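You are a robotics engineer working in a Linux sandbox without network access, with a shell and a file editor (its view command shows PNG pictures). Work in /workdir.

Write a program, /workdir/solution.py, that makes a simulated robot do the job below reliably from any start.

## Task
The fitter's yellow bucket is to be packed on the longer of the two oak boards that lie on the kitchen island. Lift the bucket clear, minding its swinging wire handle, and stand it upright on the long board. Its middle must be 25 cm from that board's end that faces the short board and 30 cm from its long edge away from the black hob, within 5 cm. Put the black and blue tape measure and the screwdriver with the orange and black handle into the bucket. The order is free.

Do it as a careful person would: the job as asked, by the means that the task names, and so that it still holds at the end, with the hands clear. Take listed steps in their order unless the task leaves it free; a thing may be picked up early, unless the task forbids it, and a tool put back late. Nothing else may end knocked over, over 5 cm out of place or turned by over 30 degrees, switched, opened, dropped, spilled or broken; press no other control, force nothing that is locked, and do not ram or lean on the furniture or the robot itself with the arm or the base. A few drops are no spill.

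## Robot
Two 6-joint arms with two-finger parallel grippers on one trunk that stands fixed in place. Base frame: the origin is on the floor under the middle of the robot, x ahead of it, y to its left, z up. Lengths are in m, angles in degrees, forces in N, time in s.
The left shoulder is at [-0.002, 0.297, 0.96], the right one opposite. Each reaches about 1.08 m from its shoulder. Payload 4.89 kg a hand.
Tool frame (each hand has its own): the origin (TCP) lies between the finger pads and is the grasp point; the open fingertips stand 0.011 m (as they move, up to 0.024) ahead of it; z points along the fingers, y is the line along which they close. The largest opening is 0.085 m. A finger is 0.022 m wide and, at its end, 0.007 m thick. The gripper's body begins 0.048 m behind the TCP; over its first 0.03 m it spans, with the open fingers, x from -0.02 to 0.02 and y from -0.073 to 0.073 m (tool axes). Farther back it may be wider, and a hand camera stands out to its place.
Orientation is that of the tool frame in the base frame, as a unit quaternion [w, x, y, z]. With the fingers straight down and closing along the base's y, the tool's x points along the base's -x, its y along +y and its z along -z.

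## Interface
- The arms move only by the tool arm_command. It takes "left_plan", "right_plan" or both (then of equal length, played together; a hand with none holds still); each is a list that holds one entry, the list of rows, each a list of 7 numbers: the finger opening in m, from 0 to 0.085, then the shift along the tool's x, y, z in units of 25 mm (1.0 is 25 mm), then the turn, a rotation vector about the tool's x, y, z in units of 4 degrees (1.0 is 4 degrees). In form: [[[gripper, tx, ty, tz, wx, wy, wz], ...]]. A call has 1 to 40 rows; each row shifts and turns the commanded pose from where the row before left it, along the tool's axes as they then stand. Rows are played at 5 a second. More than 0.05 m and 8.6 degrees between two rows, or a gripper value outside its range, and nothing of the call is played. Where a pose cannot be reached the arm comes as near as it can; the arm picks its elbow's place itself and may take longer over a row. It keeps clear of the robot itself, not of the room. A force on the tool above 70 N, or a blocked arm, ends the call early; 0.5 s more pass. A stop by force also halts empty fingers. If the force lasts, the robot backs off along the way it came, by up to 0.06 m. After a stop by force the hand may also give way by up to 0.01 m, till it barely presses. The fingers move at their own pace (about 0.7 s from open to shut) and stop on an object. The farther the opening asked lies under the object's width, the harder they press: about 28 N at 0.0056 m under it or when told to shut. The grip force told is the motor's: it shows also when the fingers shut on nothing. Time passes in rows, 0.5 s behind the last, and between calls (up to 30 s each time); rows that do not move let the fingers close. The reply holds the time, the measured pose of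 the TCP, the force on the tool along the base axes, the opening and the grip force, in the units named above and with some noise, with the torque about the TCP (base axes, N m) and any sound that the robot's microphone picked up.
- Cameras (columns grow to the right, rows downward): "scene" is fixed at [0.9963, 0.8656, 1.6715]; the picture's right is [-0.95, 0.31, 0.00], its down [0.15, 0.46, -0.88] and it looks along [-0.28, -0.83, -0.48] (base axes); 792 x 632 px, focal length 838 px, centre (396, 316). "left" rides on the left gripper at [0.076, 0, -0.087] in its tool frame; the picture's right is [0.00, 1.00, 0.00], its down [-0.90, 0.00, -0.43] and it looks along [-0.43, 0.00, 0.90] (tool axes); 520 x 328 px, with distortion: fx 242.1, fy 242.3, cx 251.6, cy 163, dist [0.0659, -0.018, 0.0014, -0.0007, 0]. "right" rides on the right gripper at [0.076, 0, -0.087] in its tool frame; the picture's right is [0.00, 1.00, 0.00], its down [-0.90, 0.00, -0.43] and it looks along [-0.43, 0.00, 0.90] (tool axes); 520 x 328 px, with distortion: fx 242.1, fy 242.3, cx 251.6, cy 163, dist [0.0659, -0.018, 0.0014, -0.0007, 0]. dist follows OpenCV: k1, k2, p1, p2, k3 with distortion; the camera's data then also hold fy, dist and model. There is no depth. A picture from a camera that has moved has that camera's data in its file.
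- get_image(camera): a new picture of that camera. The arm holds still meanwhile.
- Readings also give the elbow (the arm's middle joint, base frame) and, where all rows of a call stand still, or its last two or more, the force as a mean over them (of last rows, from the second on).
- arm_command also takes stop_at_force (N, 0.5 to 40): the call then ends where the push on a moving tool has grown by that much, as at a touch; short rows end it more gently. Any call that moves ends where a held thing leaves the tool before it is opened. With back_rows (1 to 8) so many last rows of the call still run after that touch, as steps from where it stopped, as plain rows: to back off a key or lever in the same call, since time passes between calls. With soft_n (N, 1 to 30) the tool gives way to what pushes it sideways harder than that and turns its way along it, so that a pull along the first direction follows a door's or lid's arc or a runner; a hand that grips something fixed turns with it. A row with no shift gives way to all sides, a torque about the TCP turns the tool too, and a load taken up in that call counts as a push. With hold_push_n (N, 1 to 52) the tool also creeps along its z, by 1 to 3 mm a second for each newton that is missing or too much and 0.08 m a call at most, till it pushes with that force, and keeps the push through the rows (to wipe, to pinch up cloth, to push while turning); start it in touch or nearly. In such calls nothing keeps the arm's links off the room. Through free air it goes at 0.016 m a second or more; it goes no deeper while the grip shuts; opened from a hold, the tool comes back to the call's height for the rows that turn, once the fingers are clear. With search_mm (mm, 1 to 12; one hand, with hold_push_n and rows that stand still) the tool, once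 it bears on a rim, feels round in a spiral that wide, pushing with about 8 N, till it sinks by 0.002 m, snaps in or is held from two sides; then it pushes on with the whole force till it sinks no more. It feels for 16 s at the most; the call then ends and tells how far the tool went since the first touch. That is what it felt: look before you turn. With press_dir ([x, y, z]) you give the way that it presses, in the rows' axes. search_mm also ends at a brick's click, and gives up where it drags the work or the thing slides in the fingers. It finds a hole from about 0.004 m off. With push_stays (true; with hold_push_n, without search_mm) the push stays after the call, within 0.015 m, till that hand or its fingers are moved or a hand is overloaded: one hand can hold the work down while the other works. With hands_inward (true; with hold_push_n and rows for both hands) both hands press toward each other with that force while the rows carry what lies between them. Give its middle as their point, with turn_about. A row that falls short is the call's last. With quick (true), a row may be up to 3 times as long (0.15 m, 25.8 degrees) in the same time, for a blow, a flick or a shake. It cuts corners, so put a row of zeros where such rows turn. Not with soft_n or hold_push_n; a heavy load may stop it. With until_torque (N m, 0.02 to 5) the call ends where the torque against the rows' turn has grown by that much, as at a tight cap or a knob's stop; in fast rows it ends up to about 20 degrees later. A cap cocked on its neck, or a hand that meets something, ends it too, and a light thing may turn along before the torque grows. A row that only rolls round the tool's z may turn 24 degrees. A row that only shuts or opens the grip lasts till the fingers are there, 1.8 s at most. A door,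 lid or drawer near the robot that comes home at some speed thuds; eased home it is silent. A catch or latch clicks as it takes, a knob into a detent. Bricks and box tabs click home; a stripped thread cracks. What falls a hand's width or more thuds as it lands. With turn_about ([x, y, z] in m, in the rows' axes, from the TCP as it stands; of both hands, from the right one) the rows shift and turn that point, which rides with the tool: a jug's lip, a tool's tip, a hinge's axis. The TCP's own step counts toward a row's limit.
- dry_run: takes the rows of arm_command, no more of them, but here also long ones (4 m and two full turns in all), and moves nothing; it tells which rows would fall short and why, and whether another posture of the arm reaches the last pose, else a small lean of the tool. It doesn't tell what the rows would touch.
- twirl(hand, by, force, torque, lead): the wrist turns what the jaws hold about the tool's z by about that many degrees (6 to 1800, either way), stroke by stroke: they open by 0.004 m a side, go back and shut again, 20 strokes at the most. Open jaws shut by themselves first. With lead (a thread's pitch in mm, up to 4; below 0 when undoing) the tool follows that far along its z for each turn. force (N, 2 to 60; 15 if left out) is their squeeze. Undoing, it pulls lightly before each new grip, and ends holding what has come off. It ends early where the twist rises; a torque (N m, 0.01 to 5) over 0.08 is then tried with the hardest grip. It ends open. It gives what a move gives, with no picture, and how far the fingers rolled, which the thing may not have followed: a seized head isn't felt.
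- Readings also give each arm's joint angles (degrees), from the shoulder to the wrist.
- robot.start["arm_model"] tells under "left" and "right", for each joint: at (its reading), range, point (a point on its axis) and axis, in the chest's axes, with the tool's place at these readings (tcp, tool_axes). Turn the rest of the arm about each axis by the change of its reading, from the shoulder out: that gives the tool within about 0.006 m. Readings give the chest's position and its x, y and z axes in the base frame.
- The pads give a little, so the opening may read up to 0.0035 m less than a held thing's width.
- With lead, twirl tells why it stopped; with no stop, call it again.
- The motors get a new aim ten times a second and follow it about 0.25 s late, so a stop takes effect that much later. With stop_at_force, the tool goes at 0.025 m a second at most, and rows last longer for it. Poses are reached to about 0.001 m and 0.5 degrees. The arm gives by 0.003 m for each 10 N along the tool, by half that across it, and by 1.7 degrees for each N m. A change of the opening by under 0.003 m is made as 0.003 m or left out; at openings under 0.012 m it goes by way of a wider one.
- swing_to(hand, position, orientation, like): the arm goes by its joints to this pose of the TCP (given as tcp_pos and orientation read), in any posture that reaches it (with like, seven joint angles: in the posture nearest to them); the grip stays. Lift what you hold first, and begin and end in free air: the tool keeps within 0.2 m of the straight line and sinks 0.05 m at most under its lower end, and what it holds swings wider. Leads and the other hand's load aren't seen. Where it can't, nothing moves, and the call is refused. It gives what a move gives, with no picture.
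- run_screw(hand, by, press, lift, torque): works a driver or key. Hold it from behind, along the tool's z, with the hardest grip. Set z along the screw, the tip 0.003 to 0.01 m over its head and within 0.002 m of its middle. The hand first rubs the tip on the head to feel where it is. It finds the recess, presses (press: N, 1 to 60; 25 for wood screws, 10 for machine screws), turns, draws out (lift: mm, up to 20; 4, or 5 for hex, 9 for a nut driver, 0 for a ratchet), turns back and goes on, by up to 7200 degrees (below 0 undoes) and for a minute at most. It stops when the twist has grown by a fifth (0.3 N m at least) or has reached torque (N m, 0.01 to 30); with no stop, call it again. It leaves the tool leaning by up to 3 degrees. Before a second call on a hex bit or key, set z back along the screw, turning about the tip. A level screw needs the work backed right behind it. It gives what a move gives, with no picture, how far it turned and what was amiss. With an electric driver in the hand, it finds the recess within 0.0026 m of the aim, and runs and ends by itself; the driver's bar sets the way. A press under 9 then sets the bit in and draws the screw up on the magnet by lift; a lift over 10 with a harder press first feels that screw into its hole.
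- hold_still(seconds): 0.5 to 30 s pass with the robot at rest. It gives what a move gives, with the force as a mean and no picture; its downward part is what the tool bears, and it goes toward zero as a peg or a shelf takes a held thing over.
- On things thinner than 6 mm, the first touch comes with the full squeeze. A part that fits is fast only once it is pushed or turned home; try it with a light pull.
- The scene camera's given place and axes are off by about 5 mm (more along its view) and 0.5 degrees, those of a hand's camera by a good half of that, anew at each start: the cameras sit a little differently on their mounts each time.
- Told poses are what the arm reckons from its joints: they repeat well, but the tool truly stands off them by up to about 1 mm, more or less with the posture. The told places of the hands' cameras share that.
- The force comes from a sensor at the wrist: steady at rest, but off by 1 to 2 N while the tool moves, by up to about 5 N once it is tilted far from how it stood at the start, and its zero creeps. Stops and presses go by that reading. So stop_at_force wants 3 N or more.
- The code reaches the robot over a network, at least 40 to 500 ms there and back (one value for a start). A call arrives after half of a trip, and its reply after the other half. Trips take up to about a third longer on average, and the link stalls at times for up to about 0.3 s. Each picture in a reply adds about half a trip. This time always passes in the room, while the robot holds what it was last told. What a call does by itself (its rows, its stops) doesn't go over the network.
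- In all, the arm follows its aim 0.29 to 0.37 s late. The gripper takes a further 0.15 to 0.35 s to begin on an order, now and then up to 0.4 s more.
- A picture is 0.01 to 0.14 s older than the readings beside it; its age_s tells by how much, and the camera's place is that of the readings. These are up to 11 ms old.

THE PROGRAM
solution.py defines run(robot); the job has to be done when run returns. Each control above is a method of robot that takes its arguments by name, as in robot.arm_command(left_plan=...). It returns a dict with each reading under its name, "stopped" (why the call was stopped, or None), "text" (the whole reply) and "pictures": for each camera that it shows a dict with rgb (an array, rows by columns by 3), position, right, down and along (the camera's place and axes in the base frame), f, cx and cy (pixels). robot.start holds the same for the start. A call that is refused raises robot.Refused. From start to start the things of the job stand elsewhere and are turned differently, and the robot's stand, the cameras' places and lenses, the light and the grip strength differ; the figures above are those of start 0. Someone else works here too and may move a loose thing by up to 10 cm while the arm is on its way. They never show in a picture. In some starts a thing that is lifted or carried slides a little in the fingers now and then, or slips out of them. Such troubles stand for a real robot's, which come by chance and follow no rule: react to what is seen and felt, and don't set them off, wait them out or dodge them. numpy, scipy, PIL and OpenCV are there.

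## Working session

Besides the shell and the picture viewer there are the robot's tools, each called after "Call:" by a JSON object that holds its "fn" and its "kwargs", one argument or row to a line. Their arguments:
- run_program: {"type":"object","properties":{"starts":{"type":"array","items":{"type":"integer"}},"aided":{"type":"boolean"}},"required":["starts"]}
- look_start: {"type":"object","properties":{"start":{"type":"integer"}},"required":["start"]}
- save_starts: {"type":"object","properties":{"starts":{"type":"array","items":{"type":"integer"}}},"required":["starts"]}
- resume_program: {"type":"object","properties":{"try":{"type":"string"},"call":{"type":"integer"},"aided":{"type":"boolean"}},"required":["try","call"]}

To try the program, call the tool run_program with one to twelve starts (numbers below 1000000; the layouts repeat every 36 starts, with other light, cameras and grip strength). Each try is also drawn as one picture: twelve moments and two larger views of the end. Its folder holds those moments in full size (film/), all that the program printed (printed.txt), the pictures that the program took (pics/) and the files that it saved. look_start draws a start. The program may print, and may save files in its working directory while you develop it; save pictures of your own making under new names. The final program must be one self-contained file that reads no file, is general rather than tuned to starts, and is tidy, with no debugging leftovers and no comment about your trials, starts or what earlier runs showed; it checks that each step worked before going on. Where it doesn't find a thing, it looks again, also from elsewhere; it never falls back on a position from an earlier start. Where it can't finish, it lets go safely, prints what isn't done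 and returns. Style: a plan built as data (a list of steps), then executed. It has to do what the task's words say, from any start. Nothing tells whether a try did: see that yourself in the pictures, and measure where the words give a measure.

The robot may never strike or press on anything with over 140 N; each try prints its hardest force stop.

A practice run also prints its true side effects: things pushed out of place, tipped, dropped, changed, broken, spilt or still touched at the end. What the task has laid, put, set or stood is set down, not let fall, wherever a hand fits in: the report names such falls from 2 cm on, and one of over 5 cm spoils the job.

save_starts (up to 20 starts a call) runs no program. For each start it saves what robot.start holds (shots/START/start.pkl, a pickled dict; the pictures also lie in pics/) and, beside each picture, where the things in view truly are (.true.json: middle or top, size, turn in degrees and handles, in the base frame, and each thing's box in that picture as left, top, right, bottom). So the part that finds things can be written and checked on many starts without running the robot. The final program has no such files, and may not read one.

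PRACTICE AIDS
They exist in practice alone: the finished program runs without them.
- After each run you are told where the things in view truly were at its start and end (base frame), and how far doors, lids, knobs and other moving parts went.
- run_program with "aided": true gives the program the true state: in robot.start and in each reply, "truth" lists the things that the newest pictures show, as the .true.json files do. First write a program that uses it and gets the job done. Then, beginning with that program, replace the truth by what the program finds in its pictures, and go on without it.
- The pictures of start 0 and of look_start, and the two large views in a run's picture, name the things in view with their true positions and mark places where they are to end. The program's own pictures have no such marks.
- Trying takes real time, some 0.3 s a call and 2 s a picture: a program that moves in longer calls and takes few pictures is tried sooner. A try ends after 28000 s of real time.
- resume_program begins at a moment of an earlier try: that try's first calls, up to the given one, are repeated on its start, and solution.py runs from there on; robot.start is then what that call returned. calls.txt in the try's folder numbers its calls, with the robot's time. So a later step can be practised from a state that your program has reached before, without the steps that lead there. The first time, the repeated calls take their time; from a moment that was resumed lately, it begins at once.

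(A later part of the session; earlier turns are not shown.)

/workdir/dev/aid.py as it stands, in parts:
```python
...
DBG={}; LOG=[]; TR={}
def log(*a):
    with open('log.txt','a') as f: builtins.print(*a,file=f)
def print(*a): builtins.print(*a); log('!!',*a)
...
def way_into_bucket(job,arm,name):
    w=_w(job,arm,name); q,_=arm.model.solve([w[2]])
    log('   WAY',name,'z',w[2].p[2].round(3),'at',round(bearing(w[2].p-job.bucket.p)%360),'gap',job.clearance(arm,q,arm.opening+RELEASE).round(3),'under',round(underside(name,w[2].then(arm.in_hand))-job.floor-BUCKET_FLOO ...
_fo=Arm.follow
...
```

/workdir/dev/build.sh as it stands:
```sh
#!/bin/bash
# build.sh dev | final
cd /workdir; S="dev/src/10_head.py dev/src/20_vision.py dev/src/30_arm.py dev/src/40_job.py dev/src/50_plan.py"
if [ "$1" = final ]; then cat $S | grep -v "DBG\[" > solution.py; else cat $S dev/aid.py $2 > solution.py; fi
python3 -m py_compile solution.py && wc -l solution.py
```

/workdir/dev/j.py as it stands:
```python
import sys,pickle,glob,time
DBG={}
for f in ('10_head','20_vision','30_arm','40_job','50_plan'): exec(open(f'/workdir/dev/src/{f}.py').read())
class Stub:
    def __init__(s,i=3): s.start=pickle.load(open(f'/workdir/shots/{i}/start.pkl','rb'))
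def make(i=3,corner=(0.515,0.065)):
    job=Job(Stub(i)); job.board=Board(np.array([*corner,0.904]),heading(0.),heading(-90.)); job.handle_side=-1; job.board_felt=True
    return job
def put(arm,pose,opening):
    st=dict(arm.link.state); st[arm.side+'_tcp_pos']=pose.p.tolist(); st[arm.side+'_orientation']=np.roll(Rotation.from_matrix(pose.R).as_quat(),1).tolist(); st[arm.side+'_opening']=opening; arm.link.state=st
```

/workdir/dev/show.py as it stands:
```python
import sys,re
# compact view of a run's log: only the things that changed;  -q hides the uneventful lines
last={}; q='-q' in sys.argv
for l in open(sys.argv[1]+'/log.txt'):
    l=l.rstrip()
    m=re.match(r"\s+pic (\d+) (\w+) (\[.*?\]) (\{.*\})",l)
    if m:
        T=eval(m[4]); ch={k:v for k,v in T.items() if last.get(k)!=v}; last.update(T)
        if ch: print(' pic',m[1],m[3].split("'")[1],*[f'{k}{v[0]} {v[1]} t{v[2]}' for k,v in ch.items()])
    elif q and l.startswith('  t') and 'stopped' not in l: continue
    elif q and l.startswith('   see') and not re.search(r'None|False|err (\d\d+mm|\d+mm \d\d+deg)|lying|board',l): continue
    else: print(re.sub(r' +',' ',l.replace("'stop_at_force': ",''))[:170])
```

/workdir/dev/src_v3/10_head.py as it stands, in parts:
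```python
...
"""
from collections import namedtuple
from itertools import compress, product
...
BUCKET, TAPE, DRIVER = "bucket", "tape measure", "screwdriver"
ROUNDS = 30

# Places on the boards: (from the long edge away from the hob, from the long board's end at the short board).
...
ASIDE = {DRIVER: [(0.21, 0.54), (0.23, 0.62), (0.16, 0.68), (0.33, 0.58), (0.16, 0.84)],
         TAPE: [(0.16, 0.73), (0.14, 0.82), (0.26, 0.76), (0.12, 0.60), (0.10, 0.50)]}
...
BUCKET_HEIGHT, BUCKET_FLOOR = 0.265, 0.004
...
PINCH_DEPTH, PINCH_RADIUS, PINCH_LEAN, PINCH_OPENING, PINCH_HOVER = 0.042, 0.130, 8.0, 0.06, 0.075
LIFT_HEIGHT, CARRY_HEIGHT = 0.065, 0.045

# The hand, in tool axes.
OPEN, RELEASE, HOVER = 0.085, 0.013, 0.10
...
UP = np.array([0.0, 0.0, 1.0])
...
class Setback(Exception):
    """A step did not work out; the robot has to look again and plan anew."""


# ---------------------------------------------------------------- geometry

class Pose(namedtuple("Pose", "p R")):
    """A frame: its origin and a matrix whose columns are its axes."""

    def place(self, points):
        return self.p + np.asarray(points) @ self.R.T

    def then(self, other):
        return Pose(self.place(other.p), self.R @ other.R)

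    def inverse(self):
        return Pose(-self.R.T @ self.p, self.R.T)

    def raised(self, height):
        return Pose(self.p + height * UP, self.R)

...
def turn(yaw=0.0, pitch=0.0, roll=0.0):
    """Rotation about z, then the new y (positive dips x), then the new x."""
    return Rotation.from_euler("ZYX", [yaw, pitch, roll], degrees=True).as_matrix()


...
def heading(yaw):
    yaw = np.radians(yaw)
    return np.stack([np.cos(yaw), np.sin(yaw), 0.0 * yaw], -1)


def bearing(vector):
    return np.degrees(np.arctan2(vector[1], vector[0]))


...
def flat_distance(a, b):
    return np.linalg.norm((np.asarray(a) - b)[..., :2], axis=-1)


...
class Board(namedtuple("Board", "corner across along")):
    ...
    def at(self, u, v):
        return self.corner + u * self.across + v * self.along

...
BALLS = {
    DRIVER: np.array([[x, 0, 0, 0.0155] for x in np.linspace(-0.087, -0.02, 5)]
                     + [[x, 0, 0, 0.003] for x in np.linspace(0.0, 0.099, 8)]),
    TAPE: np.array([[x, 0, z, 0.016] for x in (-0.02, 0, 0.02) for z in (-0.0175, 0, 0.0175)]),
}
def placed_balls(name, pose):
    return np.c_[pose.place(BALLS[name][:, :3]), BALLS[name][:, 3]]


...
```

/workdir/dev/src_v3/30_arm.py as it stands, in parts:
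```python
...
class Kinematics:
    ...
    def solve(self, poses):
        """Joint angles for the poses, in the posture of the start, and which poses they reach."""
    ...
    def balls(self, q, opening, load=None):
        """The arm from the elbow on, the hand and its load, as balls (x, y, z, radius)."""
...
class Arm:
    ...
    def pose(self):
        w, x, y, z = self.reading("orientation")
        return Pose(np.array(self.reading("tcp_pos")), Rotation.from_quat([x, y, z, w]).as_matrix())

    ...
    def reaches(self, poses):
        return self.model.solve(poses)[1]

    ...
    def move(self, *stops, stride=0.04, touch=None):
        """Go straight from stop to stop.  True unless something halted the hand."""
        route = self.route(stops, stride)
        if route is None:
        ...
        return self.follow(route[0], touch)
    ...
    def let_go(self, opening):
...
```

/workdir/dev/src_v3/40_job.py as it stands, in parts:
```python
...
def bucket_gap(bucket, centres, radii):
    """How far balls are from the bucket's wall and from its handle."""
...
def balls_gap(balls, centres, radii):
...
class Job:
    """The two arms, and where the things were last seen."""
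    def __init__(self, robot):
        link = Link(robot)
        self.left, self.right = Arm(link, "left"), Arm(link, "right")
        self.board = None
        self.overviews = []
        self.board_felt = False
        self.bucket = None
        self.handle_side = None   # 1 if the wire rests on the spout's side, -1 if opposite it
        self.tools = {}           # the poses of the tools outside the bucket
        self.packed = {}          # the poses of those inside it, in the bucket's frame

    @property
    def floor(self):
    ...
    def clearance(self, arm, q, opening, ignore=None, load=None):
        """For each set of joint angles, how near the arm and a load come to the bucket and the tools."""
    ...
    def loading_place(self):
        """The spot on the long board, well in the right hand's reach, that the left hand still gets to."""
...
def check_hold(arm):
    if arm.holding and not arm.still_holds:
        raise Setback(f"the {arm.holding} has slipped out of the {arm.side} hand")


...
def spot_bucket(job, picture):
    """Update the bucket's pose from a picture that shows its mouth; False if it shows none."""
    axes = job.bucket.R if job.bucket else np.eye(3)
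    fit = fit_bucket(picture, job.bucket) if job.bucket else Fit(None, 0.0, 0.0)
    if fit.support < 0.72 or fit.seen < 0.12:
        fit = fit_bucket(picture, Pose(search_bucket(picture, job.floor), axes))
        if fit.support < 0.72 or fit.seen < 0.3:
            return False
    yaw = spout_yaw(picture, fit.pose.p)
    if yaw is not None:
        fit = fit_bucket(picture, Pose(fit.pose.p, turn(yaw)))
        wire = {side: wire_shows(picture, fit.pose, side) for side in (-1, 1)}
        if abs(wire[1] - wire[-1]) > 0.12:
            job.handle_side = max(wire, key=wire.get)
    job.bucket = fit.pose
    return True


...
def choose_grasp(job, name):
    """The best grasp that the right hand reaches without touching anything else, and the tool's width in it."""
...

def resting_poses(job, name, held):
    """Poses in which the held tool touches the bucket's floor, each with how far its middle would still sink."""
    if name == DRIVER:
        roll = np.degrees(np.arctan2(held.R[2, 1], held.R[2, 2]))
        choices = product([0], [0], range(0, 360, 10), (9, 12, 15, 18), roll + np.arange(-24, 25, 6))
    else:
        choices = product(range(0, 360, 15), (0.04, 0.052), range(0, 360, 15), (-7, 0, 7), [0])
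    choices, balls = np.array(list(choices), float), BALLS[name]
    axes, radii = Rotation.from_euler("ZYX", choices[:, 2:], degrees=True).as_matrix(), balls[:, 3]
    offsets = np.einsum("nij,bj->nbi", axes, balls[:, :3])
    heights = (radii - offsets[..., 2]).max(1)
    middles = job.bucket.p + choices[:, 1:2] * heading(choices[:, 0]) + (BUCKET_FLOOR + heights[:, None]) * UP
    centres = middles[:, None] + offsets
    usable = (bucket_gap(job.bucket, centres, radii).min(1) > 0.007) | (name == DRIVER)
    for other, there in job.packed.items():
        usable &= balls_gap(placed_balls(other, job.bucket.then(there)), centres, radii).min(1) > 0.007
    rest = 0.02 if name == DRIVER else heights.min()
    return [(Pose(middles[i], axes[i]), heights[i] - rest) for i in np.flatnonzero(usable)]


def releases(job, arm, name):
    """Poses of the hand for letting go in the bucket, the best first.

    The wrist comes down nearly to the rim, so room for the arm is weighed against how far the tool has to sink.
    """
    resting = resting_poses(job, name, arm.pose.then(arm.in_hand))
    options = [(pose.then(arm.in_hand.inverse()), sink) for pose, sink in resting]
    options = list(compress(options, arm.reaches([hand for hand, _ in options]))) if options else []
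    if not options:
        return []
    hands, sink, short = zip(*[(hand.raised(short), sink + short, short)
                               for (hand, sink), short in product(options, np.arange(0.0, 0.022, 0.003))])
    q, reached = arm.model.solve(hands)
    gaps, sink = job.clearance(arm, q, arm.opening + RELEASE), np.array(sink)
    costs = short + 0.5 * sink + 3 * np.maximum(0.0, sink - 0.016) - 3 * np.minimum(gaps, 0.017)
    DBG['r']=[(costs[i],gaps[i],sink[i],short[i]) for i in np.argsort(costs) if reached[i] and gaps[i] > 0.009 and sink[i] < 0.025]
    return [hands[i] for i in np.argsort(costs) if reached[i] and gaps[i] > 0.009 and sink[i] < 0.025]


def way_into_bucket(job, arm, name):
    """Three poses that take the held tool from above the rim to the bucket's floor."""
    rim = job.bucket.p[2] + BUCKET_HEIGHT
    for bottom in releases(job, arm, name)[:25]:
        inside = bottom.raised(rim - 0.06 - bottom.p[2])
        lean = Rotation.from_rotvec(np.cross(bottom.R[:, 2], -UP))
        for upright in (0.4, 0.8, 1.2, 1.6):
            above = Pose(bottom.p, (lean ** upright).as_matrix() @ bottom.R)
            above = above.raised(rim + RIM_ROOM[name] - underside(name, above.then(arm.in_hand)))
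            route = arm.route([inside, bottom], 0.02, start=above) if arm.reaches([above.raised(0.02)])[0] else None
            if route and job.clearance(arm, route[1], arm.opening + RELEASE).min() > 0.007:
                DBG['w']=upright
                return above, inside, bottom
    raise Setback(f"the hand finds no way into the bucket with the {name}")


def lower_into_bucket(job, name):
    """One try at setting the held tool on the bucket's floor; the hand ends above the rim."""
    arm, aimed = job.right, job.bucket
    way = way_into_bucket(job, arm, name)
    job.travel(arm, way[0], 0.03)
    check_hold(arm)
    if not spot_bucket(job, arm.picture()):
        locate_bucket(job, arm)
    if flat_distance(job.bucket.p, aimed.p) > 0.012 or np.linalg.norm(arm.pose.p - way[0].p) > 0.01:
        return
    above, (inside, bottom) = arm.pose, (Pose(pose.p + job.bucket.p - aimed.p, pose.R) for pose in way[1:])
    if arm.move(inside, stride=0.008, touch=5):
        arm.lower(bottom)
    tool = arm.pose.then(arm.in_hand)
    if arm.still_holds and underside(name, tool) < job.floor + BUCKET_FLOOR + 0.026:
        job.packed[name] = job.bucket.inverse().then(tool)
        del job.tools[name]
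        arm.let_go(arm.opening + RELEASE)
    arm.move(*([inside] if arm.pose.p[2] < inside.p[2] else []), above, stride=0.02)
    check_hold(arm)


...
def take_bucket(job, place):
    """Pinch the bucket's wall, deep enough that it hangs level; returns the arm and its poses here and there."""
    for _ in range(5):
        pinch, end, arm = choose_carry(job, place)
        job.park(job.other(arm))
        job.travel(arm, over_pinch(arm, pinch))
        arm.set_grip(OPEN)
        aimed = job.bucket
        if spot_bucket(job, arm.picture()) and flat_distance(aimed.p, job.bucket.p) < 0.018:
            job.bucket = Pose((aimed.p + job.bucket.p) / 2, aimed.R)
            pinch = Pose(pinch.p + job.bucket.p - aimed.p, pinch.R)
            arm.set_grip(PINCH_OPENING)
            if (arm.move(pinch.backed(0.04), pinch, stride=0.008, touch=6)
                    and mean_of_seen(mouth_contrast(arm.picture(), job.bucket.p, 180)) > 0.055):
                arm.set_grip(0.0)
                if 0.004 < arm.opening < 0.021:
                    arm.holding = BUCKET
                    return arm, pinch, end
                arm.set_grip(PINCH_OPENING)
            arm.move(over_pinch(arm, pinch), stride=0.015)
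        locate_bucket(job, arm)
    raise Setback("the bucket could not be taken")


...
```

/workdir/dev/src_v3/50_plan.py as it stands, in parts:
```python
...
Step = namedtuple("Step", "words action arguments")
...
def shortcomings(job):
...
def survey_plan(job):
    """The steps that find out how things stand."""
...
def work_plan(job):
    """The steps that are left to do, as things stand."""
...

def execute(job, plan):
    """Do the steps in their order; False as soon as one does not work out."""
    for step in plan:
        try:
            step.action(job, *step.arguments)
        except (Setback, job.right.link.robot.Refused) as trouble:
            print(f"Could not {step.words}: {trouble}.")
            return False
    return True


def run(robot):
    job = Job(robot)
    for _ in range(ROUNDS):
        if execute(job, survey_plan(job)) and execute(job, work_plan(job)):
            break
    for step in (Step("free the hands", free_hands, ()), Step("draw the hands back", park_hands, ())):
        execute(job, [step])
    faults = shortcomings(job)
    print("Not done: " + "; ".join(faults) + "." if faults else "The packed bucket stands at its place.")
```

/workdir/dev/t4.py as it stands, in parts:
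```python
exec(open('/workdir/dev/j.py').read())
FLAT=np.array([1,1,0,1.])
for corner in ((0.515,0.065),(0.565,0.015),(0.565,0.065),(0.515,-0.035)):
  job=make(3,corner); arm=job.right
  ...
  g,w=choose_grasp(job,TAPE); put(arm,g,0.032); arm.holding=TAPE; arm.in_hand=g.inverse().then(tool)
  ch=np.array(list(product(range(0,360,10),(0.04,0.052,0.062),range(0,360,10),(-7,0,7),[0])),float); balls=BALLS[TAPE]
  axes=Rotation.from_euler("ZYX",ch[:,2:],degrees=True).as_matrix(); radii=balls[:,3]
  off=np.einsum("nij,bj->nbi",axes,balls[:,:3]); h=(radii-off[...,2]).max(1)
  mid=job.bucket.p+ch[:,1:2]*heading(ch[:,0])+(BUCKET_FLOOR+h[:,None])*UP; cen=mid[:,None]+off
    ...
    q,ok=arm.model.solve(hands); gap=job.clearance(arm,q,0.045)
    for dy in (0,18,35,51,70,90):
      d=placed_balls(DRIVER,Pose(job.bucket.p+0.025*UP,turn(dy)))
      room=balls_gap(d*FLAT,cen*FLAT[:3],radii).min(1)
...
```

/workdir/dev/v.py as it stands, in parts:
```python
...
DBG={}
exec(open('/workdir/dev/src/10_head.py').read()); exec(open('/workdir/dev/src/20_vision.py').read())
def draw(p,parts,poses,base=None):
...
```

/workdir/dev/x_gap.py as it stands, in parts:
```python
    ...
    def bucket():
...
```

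```bash
cd /workdir && cat > dev/berr.py <<'EOF'
import sys,re,glob,numpy as np,collections
R=collections.defaultdict(list)
for d in sys.argv[1:]:
    who={};T={};last=None; per=collections.defaultdict(list)
    for l in open(d+'/log.txt'):
        m=re.match(r"\s+pic (\d+) (\w+) (\[.*?\]) (\{.*\})",l)
        if m:
            w=eval(m[3]); t=eval(m[4]); who[m[1]]=(m[2],w[1] if w[0]=='view' else w[0]); T[m[1]]=t.get('bucket')
        m=re.match(r"\s+see (\d+) bucket \[(.*?)\] (-?\d+)",l)
        if m and T.get(m[1]):
            p=np.array(m[2].split(),float); t=T[m[1]]
            e=np.r_[(p[:2]-t[0][:2])*1e3,(int(m[3])-t[1]+180)%360-180]; R[who[m[1]]].append(e); per[who[m[1]]].append(e)
    print(d,{k[0][0]+k[1][:9]:np.mean(v,0).round().astype(int).tolist() for k,v in per.items()})
for k,v in R.items(): print(k,len(v),np.mean(v,0).round(1),np.std(v,0).round(1))
EOF
python3 dev/berr.py runs/019_* runs/018_*
```

```text
runs/019_start1 {'llocate_bu': [6, -4, -4], 'ltake_buck': [4, 1, -4], 'rlocate_bu': [-2, -2, -2], 'rlower_int': [2, 3, -2], 'rlook_into': [-1, 1, 0], 'rtake_buck': [-5, -10, 0]}
runs/019_start11 {'llocate_bu': [0, -4, -2], 'ltake_buck': [-5, -5, 4], 'rlocate_bu': [-2, 0, 5], 'rlower_int': [-2, 4, 6], 'rlook_into': [5, 3, 6], 'rtake_buck': [-3, -4, 6]}
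runs/019_start6 {'llocate_bu': [0, -1, 0], 'ltake_buck': [2, -2, 0], 'rlocate_bu': [-1, -1, 0], 'rlower_int': [0, -1, 0], 'rlook_into': [-2, 1, -1], 'rtake_buck': [-1, 2, -1]}
runs/019_start7 {'llocate_bu': [-1, -5, -2], 'ltake_buck': [-4, -3, -2], 'rlocate_bu': [-2, -4, -3], 'rlower_int': [1, 0, -2], 'rlook_into': [2, -1, -1], 'rtake_buck': [-6, -9, 1]}
runs/019_start8 {'llocate_bu': [6, 2, 2], 'ltake_buck': [2, 1, 2], 'rlocate_bu': [3, 2, 0], 'rlower_int': [-2, -2, 0], 'rlook_into': [-1, 3, 2], 'rtake_buck': [-1, 4, 4]}
runs/019_start9 {'llocate_bu': [2, -1, -2], 'ltake_buck': [-4, -4, 4], 'rlocate_bu': [-5, -1, -2], 'rlower_int': [-2, 0, 1], 'rlook_into': [-4, 0, 2], 'rtake_buck': [-6, -6, 2]}
runs/018_start2 {'llocate_bu': [5, 4, -2], 'ltake_buck': [3, 5, 4], 'rlocate_bu': [2, 1, -3], 'rlower_int': [-2, -1, 1], 'rlook_into': [-3, 0, 1], 'rtake_buck': [-3, 4, 0]}
runs/018_start3 {'llocate_bu': [-1, 0, -2], 'ltake_buck': [-1, -1, -2], 'rlocate_bu': [1, -2, 1], 'rlower_int': [-4, -2, 1], 'rlook_into': [-4, -3, 2], 'rtake_buck': [-7, -11, 1]}
('left', 'locate_bucket') 10 [ 1.7 -1.4 -1.4] [2.8 2.8 1.8]
('left', 'take_bucket') 9 [-0.7 -1.2  0.4] [3.3 2.9 2.9]
('right', 'locate_bucket') 40 [-1.6 -1.6  0.2] [1.7 1.8 3.6]
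('right', 'lower_into_bucket') 32 [-1.8  2.2  3.3] [2.1 2.9 3.2]
('right', 'look_into_bucket') 42 [0.9 0.6 1.7] [3.6 1.8 2.9]
('right', 'take_bucket') 8 [-4.  -3.7  1.6] [2.2 5.9 2.2]
```

```bash
cd /workdir && cat > dev/t5.py <<'EOF'
exec(open('/workdir/dev/j.py').read())
for corner in ((0.515,0.065),(0.565,0.015),(0.515,-0.035)):
  job=make(3,corner); arm=job.right
  job.bucket=Pose(job.loading_place(),turn(15)); print(corner,job.bucket.p.round(3))
  tool=Pose(job.board.at(*ASIDE[DRIVER][0])+0.015*UP,turn(45)); job.tools={DRIVER:tool}
  g,w=choose_grasp(job,DRIVER); put(arm,g,0.032); arm.holding=DRIVER; arm.in_hand=g.inverse().then(tool)
  for side in (-0.022,-0.012,0,0.012,0.022):
    ch=np.array(list(product(range(0,360,10),(9,12,15,18),range(-24,25,6))),float); balls=BALLS[DRIVER]
    axes=Rotation.from_euler("ZYX",ch,degrees=True).as_matrix(); radii=balls[:,3]
    off=np.einsum("nij,bj->nbi",axes,balls[:,:3]); h=(radii-off[...,2]).max(1)
    mid=job.bucket.p+side*heading(ch[:,0]+90)+(BUCKET_FLOOR+h[:,None])*UP
    hands=[Pose(m,a).then(arm.in_hand.inverse()) for m,a in zip(mid,axes)]
    q,ok=arm.model.solve(hands); gap=np.where(ok,job.clearance(arm,q,0.045),-1)
    print(' side',side,[f'{y}:{gap[(ch[:,0]==y)&(ch[:,1]<=15)].max()*1e3:.0f}' for y in (330,350,10,20,30,40,50,60,70,80,90,110)])
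EOF
time python3 dev/t5.py
```

```text
(0.515, 0.065) [ 0.665 -0.185  0.904]
 side -0.022 ['330:4', '350:-0', '10:-33', '20:3', '30:3', '40:2', '50:2', '60:2', '70:2', '80:-1', '90:-6', '110:-12']
 side -0.012 ['330:4', '350:-0', '10:-1000', '20:5', '30:6', '40:7', '50:7', '60:5', '70:2', '80:2', '90:-1', '110:-8']
 side 0 ['330:5', '350:-2', '10:-1000', '20:5', '30:6', '40:9', '50:10', '60:11', '70:8', '80:5', '90:3', '110:-8']
 side 0.012 ['330:2', '350:-5', '10:-1000', '20:3', '30:6', '40:9', '50:11', '60:13', '70:11', '80:8', '90:3', '110:-7']
 side 0.022 ['330:-6', '350:-6', '10:-1000', '20:3', '30:6', '40:8', '50:11', '60:13', '70:10', '80:8', '90:4', '110:-7']
(0.565, 0.015) [ 0.715 -0.205  0.904]
 side -0.022 ['330:3', '350:1', '10:-14', '20:3', '30:3', '40:2', '50:2', '60:2', '70:2', '80:-1', '90:-6', '110:-12']
 side -0.012 ['330:2', '350:-0', '10:-24', '20:5', '30:6', '40:7', '50:8', '60:5', '70:2', '80:2', '90:-1', '110:-8']
 side 0 ['330:5', '350:-1', '10:-27', '20:5', '30:7', '40:9', '50:11', '60:11', '70:8', '80:5', '90:3', '110:-8']
 side 0.012 ['330:1', '350:-5', '10:-1000', '20:4', '30:7', '40:9', '50:12', '60:13', '70:12', '80:8', '90:2', '110:-7']
 side 0.022 ['330:-6', '350:-6', '10:-1000', '20:4', '30:7', '40:9', '50:12', '60:13', '70:11', '80:8', '90:4', '110:-7']
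(0.515, -0.035) [ 0.665 -0.255  0.904]
 side -0.022 ['330:4', '350:1', '10:3', '20:3', '30:2', '40:2', '50:2', '60:2', '70:-0', '80:-4', '90:-6', '110:-14']
 side -0.012 ['330:1', '350:1', '10:5', '20:6', '30:7', '40:7', '50:6', '60:3', '70:2', '80:1', '90:-5', '110:-10']
 side 0 ['330:5', '350:0', '10:2', '20:6', '30:9', '40:10', '50:11', '60:8', '70:5', '80:5', '90:-2', '110:-11']
 side 0.012 ['330:1', '350:-5', '10:2', '20:5', '30:8', '40:10', '50:13', '60:12', '70:9', '80:4', '90:-1', '110:-10']
 side 0.022 ['330:-6', '350:-6', '10:-2', '20:5', '30:8', '40:10', '50:13', '60:11', '70:8', '80:4', '90:0', '110:-8']
real	0m1.708s
user	0m1.827s
sys	0m0.060s
```

```bash
cd /workdir && sed -i 's/d=placed_balls(DRIVER,Pose(job.bucket.p+0.025\*UP,turn(dy)))/d=placed_balls(DRIVER,Pose(job.bucket.p+0.025*UP+SIDE*heading(dy+90.),turn(dy)))/; s/for dy in (0,18,35,51,70,90):/for dy,SIDE in product((40,55,70),(-0.018,0.018)):/; s/'"'"'driver'"'"',dy,out/"driver",dy,SIDE,out/; s/(0.04,0.052,0.062)/(0.02,0.03,0.04,0.05)/; s/,(0.565,0.065),(0.515,-0.035)//' dev/t4.py && time python3 dev/t4.py
```

```text
(0.515, 0.065) [ 0.665 -0.185  0.904]
  short 0.006 driver 40 -0.018 [' 18@180,40, 40, 7', ' 18@170,40, 30, 7', ' 13@160,40, 30, 7', ' 12@150,50, 10, 7']
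  short 0.006 driver 40 0.018 [' 15@310,40,320,-7', ' 13@320,40,300,-7', '  9@300,40, 70, 7', '  8@300,40, 60, 7']
  short 0.006 driver 55 -0.018 [' 18@180,40, 40, 7', ' 18@180,40, 40, 7', ' 17@160,40, 20, 7', ' 12@160,50, 20, 7']
  short 0.006 driver 55 0.018 [' 15@310,40,310,-7', ' 13@320,40,300,-7', ' 10@350,30, 70, 0', '  7@320,40, 80, 7']
  short 0.006 driver 70 -0.018 [' 19@190,30, 40, 7', ' 18@180,40, 40, 7', ' 18@170,40, 30, 7', ' 12@180,50, 40, 7']
  short 0.006 driver 70 0.018 [' 14@320,40,310,-7', ' 12@ 40,40, 60,-7', '  8@310,40, 70, 7', '  4@330,40,270,-7']
  short 0.012 driver 40 -0.018 [' 22@180,40, 30, 7', ' 19@170,40, 30, 7', ' 16@130,30, 20, 0', ' 13@150,50, 10, 7']
  short 0.012 driver 40 0.018 [' 18@280,30, 60, 7', ' 15@310,40,290,-7', ' 14@300,40, 70, 7', '  9@300,40, 60, 7']
  short 0.012 driver 55 -0.018 [' 23@190,40, 40, 7', ' 20@170,40, 20, 7', ' 19@160,40, 20, 7', ' 13@160,50, 20, 7']
  short 0.012 driver 55 0.018 [' 18@280,30, 60, 7', ' 15@320,40,300,-7', ' 14@300,40, 70, 7', '  9@320,40, 80, 7']
  short 0.012 driver 70 -0.018 [' 23@190,40, 40, 7', ' 23@190,40, 40, 7', ' 19@170,40, 30, 7', ' 13@160,50, 10, 7']
  short 0.012 driver 70 0.018 [' 17@320,40,310,-7', ' 15@ 40,40, 60,-7', ' 10@310,40, 80, 7', '  7@330,40, 90, 7']
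(0.565, 0.015) [ 0.715 -0.205  0.904]
  short 0.006 driver 40 -0.018 [' 18@160,40, 20, 7', ' 18@160,40, 20, 7', ' 14@130,30, 20, 0', ' 12@150,50, 10, 7']
  short 0.006 driver 40 0.018 [' 16@310,40,310,-7', ' 14@320,40,300,-7', '  8@300,40, 60, 7', '  8@300,40, 60, 7']
  short 0.006 driver 55 -0.018 [' 18@160,40, 20, 7', ' 18@160,40, 20, 7', ' 18@160,40, 20, 7', ' 12@160,50, 20, 7']
  short 0.006 driver 55 0.018 [' 16@310,40,310,-7', ' 14@320,40,300,-7', '  8@300,40, 60, 7', '  4@330,40,270,-7']
  short 0.006 driver 70 -0.018 [' 18@160,40, 20, 7', ' 18@160,40, 20, 7', ' 18@160,40, 20, 7', ' 12@160,50, 10, 7']
  short 0.006 driver 70 0.018 [' 14@320,40,310,-7', ' 11@320,40,290,-7', '  8@330,40,290,-7', '  4@330,40,270,-7']
  short 0.012 driver 40 -0.018 [' 22@180,40, 30, 7', ' 19@170,40, 30, 7', ' 17@140,40,  0, 7', ' 13@150,50, 10, 7']
  short 0.012 driver 40 0.018 [' 18@310,30,290,-7', ' 15@310,40,290,-7', ' 13@290,40, 60, 7', '  9@300,40, 60, 7']
  short 0.012 driver 55 -0.018 [' 22@180,30, 30, 7', ' 22@170,40, 20, 7', ' 19@160,40, 20, 7', ' 13@140,50,350, 7']
  short 0.012 driver 55 0.018 [' 17@300,40,290,-7', ' 15@320,40,300,-7', ' 10@350,30, 70, 0', '  7@320,40, 80, 7']
  short 0.012 driver 70 -0.018 [' 22@180,30, 30, 7', ' 22@180,40, 30, 7', ' 19@170,40, 30, 7', ' 13@160,50, 10, 7']
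  short 0.012 driver 70 0.018 [' 17@320,40,310,-7', ' 15@ 30,40, 50,-7', ' 10@340,30,270,-7', '  5@330,40,270,-7']
real	0m5.024s
user	0m4.863s
sys	0m0.344s
```

```bash
cd /workdir && python3 - <<'EOF'
import re
def sub(f,a,b):
    s=open(f).read(); assert s.count(a)==1,(f,a,s.count(a)); open(f,'w').write(s.replace(a,b))
H,J,P='dev/src/10_head.py','dev/src/40_job.py','dev/src/50_plan.py'
sub(H,'from collections import namedtuple','from collections import Counter, namedtuple')
sub(H,'ROUNDS = 30\n','')
sub(H,'''    """A step did not work out; the robot has to look again and plan anew."""
''','''    """A step did not work out; the robot has to look again and plan anew."""

    patience = 6   # how often the same setback is put up with


class Slip(Setback):
    """A thing has left the fingers."""

    patience = 30
''')
sub(J,'raise Setback(f"the {arm.holding} has slipped','raise Slip(f"the {arm.holding} has slipped')
sub(J,'''        self.packed = {}          # the poses of those inside it, in the bucket's frame
''','''        self.packed = {}          # the poses of those inside it, in the bucket's frame
        self.blocked = []         # where the hand was halted on its way into the bucket, in that frame too
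''')
sub(J,'''    job.bucket = fit.pose
    return True
''','''    unmoved = job.bucket and flat_distance(job.bucket.p, fit.pose.p) < 2 * SIGHT_SLACK
    job.bucket = Pose((job.bucket.p + fit.pose.p) / 2, fit.pose.R) if unmoved else fit.pose
    return True
''')
sub(J,'''    """Update the bucket's pose from a picture that shows its mouth; False if it shows none."""''',
'''    """Update the bucket's pose from a picture that shows its mouth; False if it shows none.

    Sightings that agree are averaged, since the camera's error turns with the hand.
    """''')
sub(J,'''flat_distance(aimed.p, job.bucket.p) < 0.018:
            job.bucket = Pose((aimed.p + job.bucket.p) / 2, aimed.R)
''','''flat_distance(aimed.p, job.bucket.p) < SIGHT_SLACK:
            job.bucket = Pose(job.bucket.p, aimed.R)
''')
sub(J,'flat_distance(job.bucket.p, aimed.p) > 0.012 or','flat_distance(job.bucket.p, aimed.p) > SIGHT_SLACK or')
sub(H,'LIFT_HEIGHT, CARRY_HEIGHT = 0.065, 0.045\n','LIFT_HEIGHT, CARRY_HEIGHT = 0.065, 0.045\nSIGHT_SLACK = 0.009\n')
s=open(J).read()
a=s.index('def resting_poses'); b=s.index('def way_into_bucket')
s=s[:a]+'''def resting_poses(job, name, held):
    """Poses in which the held tool touches the bucket's floor.

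    With each comes how far the tool's middle would still sink, and its distance from the other tool seen from above.
    """
    if name == DRIVER:
        roll = np.degrees(np.arctan2(held.R[2, 1], held.R[2, 2]))
        choices = product([0], [0], range(0, 360, 10), (9, 12, 15, 18), roll + np.arange(-24, 25, 6))
    else:
        choices = product(range(0, 360, 12), (0.04, 0.046, 0.052), range(0, 360, 12), (-7, 0, 7), [0])
    choices, balls = np.array(list(choices), float), BALLS[name]
    axes, radii = Rotation.from_euler("ZYX", choices[:, 2:], degrees=True).as_matrix(), balls[:, 3]
    offsets = np.einsum("nij,bj->nbi", axes, balls[:, :3])
    heights = (radii - offsets[..., 2]).max(1)
    middles = job.bucket.p + choices[:, 1:2] * heading(choices[:, 0]) + (BUCKET_FLOOR + heights[:, None]) * UP
    centres, room = middles[:, None] + offsets, np.full(len(choices), 0.02)
    for other, there in job.packed.items():
        footprint = placed_balls(other, job.bucket.then(there)) * [1, 1, 0, 1]
        room = np.minimum(room, balls_gap(footprint, centres * [1, 1, 0], radii).min(1))
    usable = (room > 0.005) & ((bucket_gap(job.bucket, centres, radii).min(1) > 0.007) | (name == DRIVER))
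    rest = 0.02 if name == DRIVER else heights.min()
    return [(Pose(middles[i], axes[i]), heights[i] - rest, room[i]) for i in np.flatnonzero(usable)]


def releases(job, arm, name):
    """Poses of the hand for letting go in the bucket, the best first.

    The wrist comes down nearly to the rim, so room for the arm is weighed against room for the tool
    and against how far the tool has to sink.  Places where the hand was halted before come last.
    """
    resting = resting_poses(job, name, arm.pose.then(arm.in_hand))
    options = [(pose.then(arm.in_hand.inverse()), sink, room) for pose, sink, room in resting]
    options = list(compress(options, arm.reaches([option[0] for option in options]))) if options else []
    if not options:
        return []
    hands, *measures = zip(*[(hand.raised(short), sink + short, room, short)
                             for (hand, sink, room), short in product(options, np.arange(0.0, 0.022, 0.003))])
    sink, room, short = np.array(measures)
    q, reached = arm.model.solve(hands)
    gaps = job.clearance(arm, q, arm.opening + RELEASE)
    costs = short + 0.5 * sink + 3 * np.maximum(0.0, sink - 0.016) - 3 * np.minimum(gaps, 0.017) - 1.5 * room
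    for spot in job.blocked:
        costs += 0.05 * (flat_distance([hand.p for hand in hands], job.bucket.place(spot)) < 0.025)
    DBG['r']=[(costs[i],gaps[i],sink[i],short[i],room[i]) for i in np.argsort(costs) if reached[i] and gaps[i] > 0.009 and sink[i] < 0.025]
    return [hands[i] for i in np.argsort(costs) if reached[i] and gaps[i] > 0.009 and sink[i] < 0.025]


'''+s[b:]
open(J,'w').write(s)
sub(J,'''        arm.let_go(arm.opening + RELEASE)
    arm.move(''','''        arm.let_go(arm.opening + RELEASE)
    elif arm.still_holds:
        job.blocked.append(job.bucket.inverse().place(bottom.p))
    arm.move(''')
s=open(P).read()
a=s.index('def execute')
s=s[:a]+'''def execute(job, plan):
    """Do the steps in their order; returns the setback that ends them early, or None."""
    for step in plan:
        try:
            step.action(job, *step.arguments)
        except (Setback, job.right.link.robot.Refused) as trouble:
            print(f"Could not {step.words}: {trouble}.")
            return trouble if isinstance(trouble, Setback) else Setback("a call was refused")
    return None


def run(robot):
    job, setbacks = Job(robot), Counter()
    while setback := execute(job, survey_plan(job)) or execute(job, work_plan(job)):
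        setbacks[str(setback)] += 1
        if setbacks[str(setback)] > setback.patience:
            break
    for step in (Step("free the hands", free_hands, ()), Step("draw the hands back", park_hands, ())):
        execute(job, [step])
    faults = shortcomings(job)
    print("Not done: " + "; ".join(faults) + "." if faults else "The packed bucket stands at its place.")
'''
open(P,'w').write(s)
sub('dev/aid.py',"'up',DBG['w'])","'up',DBG['w'],np.round(np.array(DBG['r'][0])*1e3),len(DBG['r']))")
EOF
python3 --version
cat > dev/t6.py <<'EOF'
exec(open('/workdir/dev/j.py').read())
for corner in ((0.515,0.065),(0.565,0.015),(0.515,-0.035)):
 for dy in (18,35,51,70,110,150):
  job=make(3,corner); arm=job.right
  job.bucket=Pose(job.loading_place(),turn(15))
  tool=Pose(job.board.at(*ASIDE[TAPE][0])+0.0335*UP,turn(-22)); job.tools={TAPE:tool}
  g,w=choose_grasp(job,TAPE); put(arm,g,0.032); arm.holding=TAPE; arm.in_hand=g.inverse().then(tool)
  job.packed={DRIVER:job.bucket.inverse().then(Pose(job.bucket.p+0.03*UP,turn(dy,12)))}
  out=[]
  for k in range(3):
    t=time.time()
    try: w=way_into_bucket(job,arm,TAPE)
    except Setback: out.append('none'); break
    out.append(f"{bearing(w[2].p-job.bucket.p)%360:.0f} {np.round(np.array(DBG['r'][0][1:])*1e3)} {time.time()-t:.1f}s"); job.blocked.append(job.bucket.inverse().place(w[2].p))
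  print(corner,dy,out)
EOF
time python3 dev/t6.py
```

```text
Python 3.13.15
(0.515, 0.065) 18 ['133 [9. 2. 0. 5.] 0.9s', '299 [10. 14. 12. 12.] 0.8s', '57 [9. 8. 6. 5.] 0.9s']
(0.515, 0.065) 35 ['133 [ 9.  2.  0. 11.] 0.8s', '311 [11. 14. 12. 14.] 0.7s', '82 [ 9. 20. 18.  7.] 0.9s']
(0.515, 0.065) 51 ['143 [13.  2.  0.  8.] 0.8s', '313 [13. 14. 12.  6.] 0.8s', '15 [10. 17. 15.  5.] 0.9s']
(0.515, 0.065) 70 ['159 [17.  8.  6. 10.] 0.8s', '124 [12. 14. 12.  5.] 0.8s', '323 [10. 17. 15.  8.] 0.8s']
(0.515, 0.065) 110 ['184 [11.  5.  3. 13.] 0.8s', '149 [10. 11.  9.  7.] 0.8s', '46 [ 9. 14. 12.  8.] 0.9s']
(0.515, 0.065) 150 ['201 [17.  5.  3. 10.] 0.8s', '236 [12. 11.  9.  7.] 0.8s', '45 [ 9. 11.  9.  5.] 0.8s']
(0.565, 0.015) 18 ['121 [10.  5.  3.  9.] 0.8s', '289 [12. 14. 12.  9.] 0.8s', '82 [9. 8. 6. 5.] 0.9s']
(0.565, 0.015) 35 ['131 [12.  2.  0.  6.] 0.8s', '301 [13. 14. 12.  7.] 0.8s', '131 [ 9. 20. 18.  7.] 0.9s']
(0.565, 0.015) 51 ['143 [13.  2.  0.  8.] 0.9s', '299 [11. 14. 12.  6.] 0.8s', '105 [10. 14. 12.  5.] 0.8s']
(0.565, 0.015) 70 ['159 [17.  8.  6. 10.] 0.9s', '124 [12. 14. 12.  5.] 0.8s', '159 [17.  8.  6. 10.] 0.8s']
(0.565, 0.015) 110 ['176 [11.  5.  3. 13.] 0.8s', '211 [ 9. 14. 12.  8.] 0.9s', '176 [ 9. 14. 12.  8.] 1.2s']
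(0.565, 0.015) 150 ['201 [17.  5.  3. 10.] 0.9s', '236 [12. 11.  9.  7.] 0.9s', '97 [10. 14. 12.  9.] 0.9s']
(0.515, -0.035) 18 ['121 [10.  5.  3.  9.] 0.8s', '301 [14. 14. 12.  6.] 0.9s', '57 [9. 8. 6. 5.] 0.8s']
(0.515, -0.035) 35 ['131 [13.  2.  0.  6.] 0.9s', '311 [10. 14. 12. 14.] 0.8s', '131 [13.  2.  0.  6.] 0.8s']
(0.515, -0.035) 51 ['143 [13.  2.  0.  8.] 0.8s', '311 [10. 14. 12. 10.] 0.8s', '15 [10. 14. 12.  5.] 0.8s']
(0.515, -0.035) 70 ['159 [16.  5.  3. 10.] 0.9s', '124 [12. 14. 12.  5.] 0.9s', '338 [ 9. 17. 15.  8.] 0.8s']
(0.515, -0.035) 110 ['177 [17.  8.  6.  7.] 0.9s', '46 [ 9. 14. 12.  8.] 0.8s', '177 [17.  8.  6.  7.] 0.9s']
(0.515, -0.035) 150 ['201 [16.  5.  3. 10.] 0.8s', '236 [12. 14. 12.  7.] 0.8s', '97 [ 9. 14. 12.  9.] 0.8s']
real	0m47.117s
user	0m45.539s
sys	0m1.336s
```

```bash
cd /workdir && dev/build.sh dev
```

```text
1475 solution.py
```

Call:
{"fn": "run_program", "kwargs": {
  "starts": [10,11,12,13,14,15,16,17],
  "aided": true
}}

```text
start 10: the program ran to its end; ended at 364 s after 115 calls; force stops 0; side effects: none; picture: runs/020_start10/film.png
truly, at the start (base frame, m): bucket middle [0.8, 0.29, 1.036], turned 0.0 degrees; long oak board top [0.85, -0.516, 0.904], turned -90.0 degrees; tape measure middle [0.818, -0.096, 0.937], turned 130.0 degrees; cross screwdriver middle [0.683, -0.373, 0.919], turned -97.0 degrees
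truly, at the end (base frame, m): bucket middle [0.818, -0.229, 1.036], turned 22.0 degrees; long oak board top [0.85, -0.516, 0.904], turned -90.0 degrees
truly, parts that move: right island door turns from 0 (shut) to 100 (open) degrees: 0 at the start, 0 to 0 on the way, 0 at the end; bucket handle turns from 93 (shut) to -93 (open) degrees: 93 at the start, 93 to 93 on the way, 93 at the end
The packed bucket stands at its place.

start 11: the program ran to its end; ended at 348 s after 126 calls; force stops 0; side effects: none; picture: runs/020_start11/film.png
truly, at the start (base frame, m): bucket middle [0.8, 0.34, 1.036], turned 0.0 degrees; long oak board top [0.85, -0.466, 0.904], turned -90.0 degrees; tape measure middle [0.801, -0.034, 0.937], turned -69.0 degrees; cross screwdriver middle [0.611, -0.006, 0.919], turned -75.0 degrees
truly, at the end (base frame, m): bucket middle [0.813, -0.19, 1.036], turned 10.0 degrees; long oak board top [0.85, -0.466, 0.904], turned -90.0 degrees
truly, parts that move: bucket handle turns from 93 (shut) to -93 (open) degrees: 93 at the start, 93 to 93 on the way, 93 at the end; middle island door turns from 0 (shut) to 100 (open) degrees: 0 at the start, 0 to 0 on the way, 0 at the end
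Could not set the tape measure aside: the tape measure has slipped out of the right hand.
The packed bucket stands at its place.

start 12: the program ran to its end; ended at 607 s after 232 calls; force stops 0; side effects: none; picture: runs/020_start12/film.png
truly, at the start (base frame, m): bucket middle [0.8, 0.29, 1.036], turned 0.0 degrees; long oak board top [0.85, -0.516, 0.904], turned -90.0 degrees; tape measure middle [0.696, -0.106, 0.937], turned 179.0 degrees; cross screwdriver middle [0.614, -0.404, 0.919], turned -35.0 degrees
truly, at the end (base frame, m): bucket middle [0.812, -0.229, 1.036], turned 17.0 degrees; long oak board top [0.85, -0.516, 0.904], turned -90.0 degrees
truly, parts that move: right island door turns from 0 (shut) to 100 (open) degrees: 0 at the start, 0 to 0 on the way, 0 at the end; bucket handle turns from 93 (shut) to -93 (open) degrees: 93 at the start, 93 to 93 on the way, 93 at the end
Could not set the tape measure aside: the tape measure has slipped out of the right hand.
Could not set the screwdriver aside: the screwdriver has slipped out of the right hand.
Could not put the tape measure into the bucket: the tape measure has slipped out of the right hand.
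Could not put the tape measure into the bucket: the tape measure has slipped out of the right hand.
Could not set the tape measure aside: the tape measure has slipped out of the right hand.
Could not put the tape measure into the bucket: the tape measure has slipped out of the right hand.
The packed bucket stands at its place.

start 13: the program ran to its end; ended at 740 s after 268 calls; force stops 0; side effects: none; picture: runs/020_start13/film.png
truly, at the start (base frame, m): bucket middle [0.85, 0.24, 1.036], turned 0.0 degrees; long oak board top [0.9, -0.566, 0.904], turned -90.0 degrees; tape measure middle [0.741, -0.296, 0.937], turned 108.0 degrees; cross screwdriver middle [0.719, -0.484, 0.919], turned -76.0 degrees
truly, at the end (base frame, m): bucket middle [0.861, -0.291, 1.036], turned 18.0 degrees; long oak board top [0.9, -0.566, 0.904], turned -90.0 degrees
truly, parts that move: right island door turns from 0 (shut) to 100 (open) degrees: 0 at the start, 0 to 0 on the way, 0 at the end; bucket handle turns from 93 (shut) to -93 (open) degrees: 93 at the start, 93 to 93 on the way, 93 at the end
Could not set the screwdriver aside: the screwdriver has slipped out of the right hand.
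Could not put the tape measure into the bucket: the tape measure has slipped out of the right hand.
Could not put the tape measure into the bucket: the tape measure has slipped out of the right hand.
Could not set the tape measure aside: the tape measure has slipped out of the right hand.
Could not set the tape measure aside: the tape measure has slipped out of the right hand.
Could not set the tape measure aside: the tape measure has slipped out of the right hand.
Could not set the tape measure aside: the tape measure has slipped out of the right hand.
Could not set the tape measure aside: the tape measure has slipped out of the right hand.
Could not put the tape measure into the bucket: the tape measure has slipped out of the right hand.
The packed bucket stands at its place.

start 14: the program ran to its end; ended at 329 s after 111 calls; force stops 0; side effects: none; picture: runs/020_start14/film.png
truly, at the start (base frame, m): bucket middle [0.85, 0.29, 1.036], turned 0.0 degrees; long oak board top [0.9, -0.516, 0.904], turned -90.0 degrees; tape measure middle [0.909, -0.05, 0.937], turned -166.0 degrees; cross screwdriver middle [0.79, -0.398, 0.919], turned 168.0 degrees
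truly, at the end (base frame, m): bucket middle [0.862, -0.235, 1.036], turned 11.0 degrees; long oak board top [0.9, -0.516, 0.904], turned -90.0 degrees
truly, parts that move: bucket handle turns from 93 (shut) to -93 (open) degrees: 93 at the start, 93 to 93 on the way, 93 at the end; middle island door turns from 0 (shut) to 100 (open) degrees: 0 at the start, 0 to 0 on the way, 0 at the end
The packed bucket stands at its place.

start 15: the program ran to its end; ended at 553 s after 201 calls; force stops 0; side effects: none; picture: runs/020_start15/film.png
truly, at the start (base frame, m): bucket middle [0.8, 0.29, 1.036], turned 0.0 degrees; long oak board top [0.85, -0.516, 0.904], turned -90.0 degrees; tape measure middle [0.705, -0.098, 0.937], turned -43.0 degrees; cross screwdriver middle [0.588, -0.452, 0.919], turned -137.0 degrees
truly, at the end (base frame, m): bucket middle [0.818, -0.217, 1.036], turned 37.0 degrees; long oak board top [0.85, -0.516, 0.904], turned -90.0 degrees
truly, parts that move: right island door turns from 0 (shut) to 100 (open) degrees: 0 at the start, 0 to 0 on the way, 0 at the end; bucket handle turns from 93 (shut) to -93 (open) degrees: 93 at the start, 93 to 93 on the way, 93 at the end
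Could not put the screwdriver into the bucket: the screwdriver has slipped out of the right hand.
Could not put the screwdriver into the bucket: the screwdriver has slipped out of the right hand.
Could not put the screwdriver into the bucket: the screwdriver has slipped out of the right hand.
Could not put the screwdriver into the bucket: the screwdriver has slipped out of the right hand.
Could not put the screwdriver into the bucket: the screwdriver has slipped out of the right hand.
Could not lift the bucket to its place: the bucket did not come up with the hand.
The packed bucket stands at its place.

start 16: the program ran to its end; ended at 462 s after 176 calls; force stops 0; side effects: none; picture: runs/020_start16/film.png
truly, at the start (base frame, m): bucket middle [0.85, 0.34, 1.036], turned 0.0 degrees; long oak board top [0.9, -0.466, 0.904], turned -90.0 degrees; tape measure middle [0.876, -0.036, 0.937], turned -52.0 degrees; cross screwdriver middle [0.695, -0.074, 0.919], turned -158.0 degrees
truly, at the end (base frame, m): bucket middle [0.865, -0.19, 1.036], turned 19.0 degrees
truly, parts that move: bucket handle turns from 93 (shut) to -93 (open) degrees: 93 at the start, 93 to 93 on the way, 93 at the end; right island door turns from 0 (shut) to 100 (open) degrees: 0 at the start, 0 to 0 on the way, 0 at the end; middle island door turns from 0 (shut) to 100 (open) degrees: 0 at the start, 0 to 0 on the way, 0 at the end
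Could not set the tape measure aside: the tape measure has slipped out of the right hand.
Could not set the screwdriver aside: the screwdriver has slipped out of the right hand.
Could not set the screwdriver aside: the screwdriver has slipped out of the right hand.
Could not set the screwdriver aside: the screwdriver has slipped out of the right hand.
The packed bucket stands at its place.

start 17: the program ran to its end; ended at 343 s after 114 calls; force stops 0; side effects: none; picture: runs/020_start17/film.png
truly, at the start (base frame, m): bucket middle [0.8, 0.34, 1.036], turned 0.0 degrees; long oak board top [0.85, -0.466, 0.904], turned -90.0 degrees; tape measure middle [0.759, -0.051, 0.937], turned 146.0 degrees; cross screwdriver middle [0.607, -0.126, 0.919], turned -57.0 degrees
truly, at the end (base frame, m): bucket middle [0.815, -0.176, 1.036], turned 33.0 degrees; long oak board top [0.85, -0.466, 0.904], turned -90.0 degrees
truly, parts that move: bucket handle turns from 93 (shut) to -93 (open) degrees: 93 at the start, 93 to 93 on the way, 93 at the end
The packed bucket stands at its place.
```

```bash
cd /workdir; for i in 10 11 12 13 14 15 16 17; do echo "--- $i"; grep -h "WAY\|LEANT\|NEAR\|REACH\|None" runs/020_start$i/log.txt | grep -v "pic " | cut -c1-130 | uniq | awk '/NEAR/{n++; if($3<m||m=="")m=$3; next}{print}END{if(n)print "near edge",n,m}'; done; python3 dev/show.py runs/020_start15 -q | tail -22 | cut -c1-160
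```

```text
--- 10
   WAY screwdriver z 0.969 at 213 gap [0.016] under 0.0 up 0.4 [-72.  16.  14.   0.  20.] 252
   WAY tape measure z 0.971 at 120 gap [0.01] under 0.003 up 0.8 [-40.  10.   5.   3.  11.] 189
--- 11
   WAY screwdriver z 0.97 at 233 gap [0.015] under -0.0 up 0.4 [-69.  15.  14.   0.  20.] 254
   WAY tape measure z 0.973 at 146 gap [0.013] under 0.006 up 0.8 [-43.  13.   8.   6.   9.] 193
near edge 2 0.082
--- 12
   WAY screwdriver z 0.97 at 213 gap [0.016] under 0.0 up 0.4 [-73.  16.  14.   0.  20.] 261
   WAY tape measure z 0.981 at 314 gap [0.014] under 0.012 up 0.4 [-45.  14.  14.  12.  16.] 266
   WAY tape measure z 0.981 at 314 gap [0.014] under 0.012 up 0.4 [-41.  14.  14.  12.  13.] 196
   WAY tape measure z 0.98 at 313 gap [0.013] under 0.012 up 0.4 [-40.  13.  14.  12.  13.] 183
near edge 2 0.057
--- 13
   see 0 screwdriver None None   None
   WAY screwdriver z 0.97 at 214 gap [0.017] under 0.0 up 0.4 [-73.  17.  14.   0.  20.] 292
   WAY tape measure z 0.971 at 121 gap [0.01] under 0.003 up 1.2 [-39.  10.   5.   3.  11.] 213
   WAY tape measure z 0.97 at 121 gap [0.01] under 0.003 up 1.2 [-40.  10.   3.   3.  10.] 218
   WAY tape measure z 0.972 at 110 gap [0.009] under 0.003 up 1.2 [-41.  17.  14.  12.   6.] 194
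   WAY tape measure z 0.982 at 129 gap [0.011] under 0.012 up 0.8 [-30.  11.  14.  12.  10.] 47
--- 14
   see 0 screwdriver None None   None
   WAY screwdriver z 0.969 at 213 gap [0.016] under -0.0 up 0.4 [-73.  16.  14.   0.  20.] 286
   WAY tape measure z 0.971 at 122 gap [0.01] under 0.003 up 1.2 [-41.  10.   5.   3.  12.] 206
--- 15
   WAY screwdriver z 0.969 at 213 gap [0.017] under 0.0 up 0.4 [-73.  17.  14.   0.  20.] 263
   WAY screwdriver z 0.969 at 214 gap [0.016] under -0.0 up 0.4 [-72.  16.  14.   0.  20.] 276
   WAY tape measure z 0.98 at 302 gap [0.014] under 0.012 up 0.8 [-42.  14.  14.  12.  13.] 257
--- 16
   WAY screwdriver z 0.97 at 213 gap [0.016] under 0.0 up 0.4 [-70.  16.  14.   0.  20.] 255
   WAY tape measure z 0.971 at 119 gap [0.009] under 0.003 up 1.2 [-39.   9.   5.   3.  11.] 197
--- 17
   WAY screwdriver z 0.97 at 213 gap [0.016] under 0.0 up 0.4 [-72.  16.  14.   0.  20.] 273
   WAY tape measure z 0.968 at 133 gap [0.009] under 0.0 up 0.8 [-41.   9.   2.   0.  10.] 196
 pic 40 view cross [0.665, -0.221, 0.934] 33.0 t9
== put the tape measure into the bucket 412.9
 WAY tape measure z 0.98 at 302 gap [0.014] under 0.012 up 0.8 [-42. 14. 14. 12. 13.] 257
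 pic 43 lower_into_bucket tape m[0.687, -0.256, 1.246] 60.0 t10
 HELD tape measure [-0. -0. -0.] tilt 10 10
 pic 44 view tape m[0.681, -0.265, 0.941] 57.0 t1
== lift the bucket to its place 468.6
 t 484.6 right [0.5454, -0.1835, 1.1904] F [-1.5, -0.6, 0.0] w 0.0087 {} stopped in row 10 (right hand): the held thing left the tool; the commanded pose is now
!! Could not lift the bucket to its place: the bucket did not come up with the hand.
== free the hands 485.8
 t 489.8 right [0.5451, -0.1834, 1.1566] F [-1.2, 0.8, 0.9] w 0.0092 {10} stopped in row 16 (right hand): the force on the tool changed by as much as was asked;
 t 492.8 right [0.5451, -0.1834, 1.1567] F [-2.1, 0.9, 0.6] w 0.0092 {10} stopped in row 5 (right hand): the force on the tool changed by as much as was asked; 
== find the bucket 497.9
 pic 47 view bucket[0.676, -0.214, 1.036] 30.0 t0 tape m[0.708, -0.257, 0.941] 64.0 t1 cross [0.672, -0.21, 0.934] 41.0 t8
== find the tools 503.3
== lift the bucket to its place 508.0
 t 532.9 right [0.6849, -0.1999, 1.1292] F [-0.5, 0.5, -1.6] w 0.0151 {10} stopped in row 18 (right hand): the force on the tool changed by as much as was asked
 pic 52 view bucket[0.818, -0.217, 1.036] 37.0 t0 tape m[0.855, -0.256, 0.941] 70.0 t1 cross [0.814, -0.214, 0.934] 47.0 t8
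== look the job over 544.9
== free the hands 547.7
== draw the hands back 547.7
!! The packed bucket stands at its place.
```

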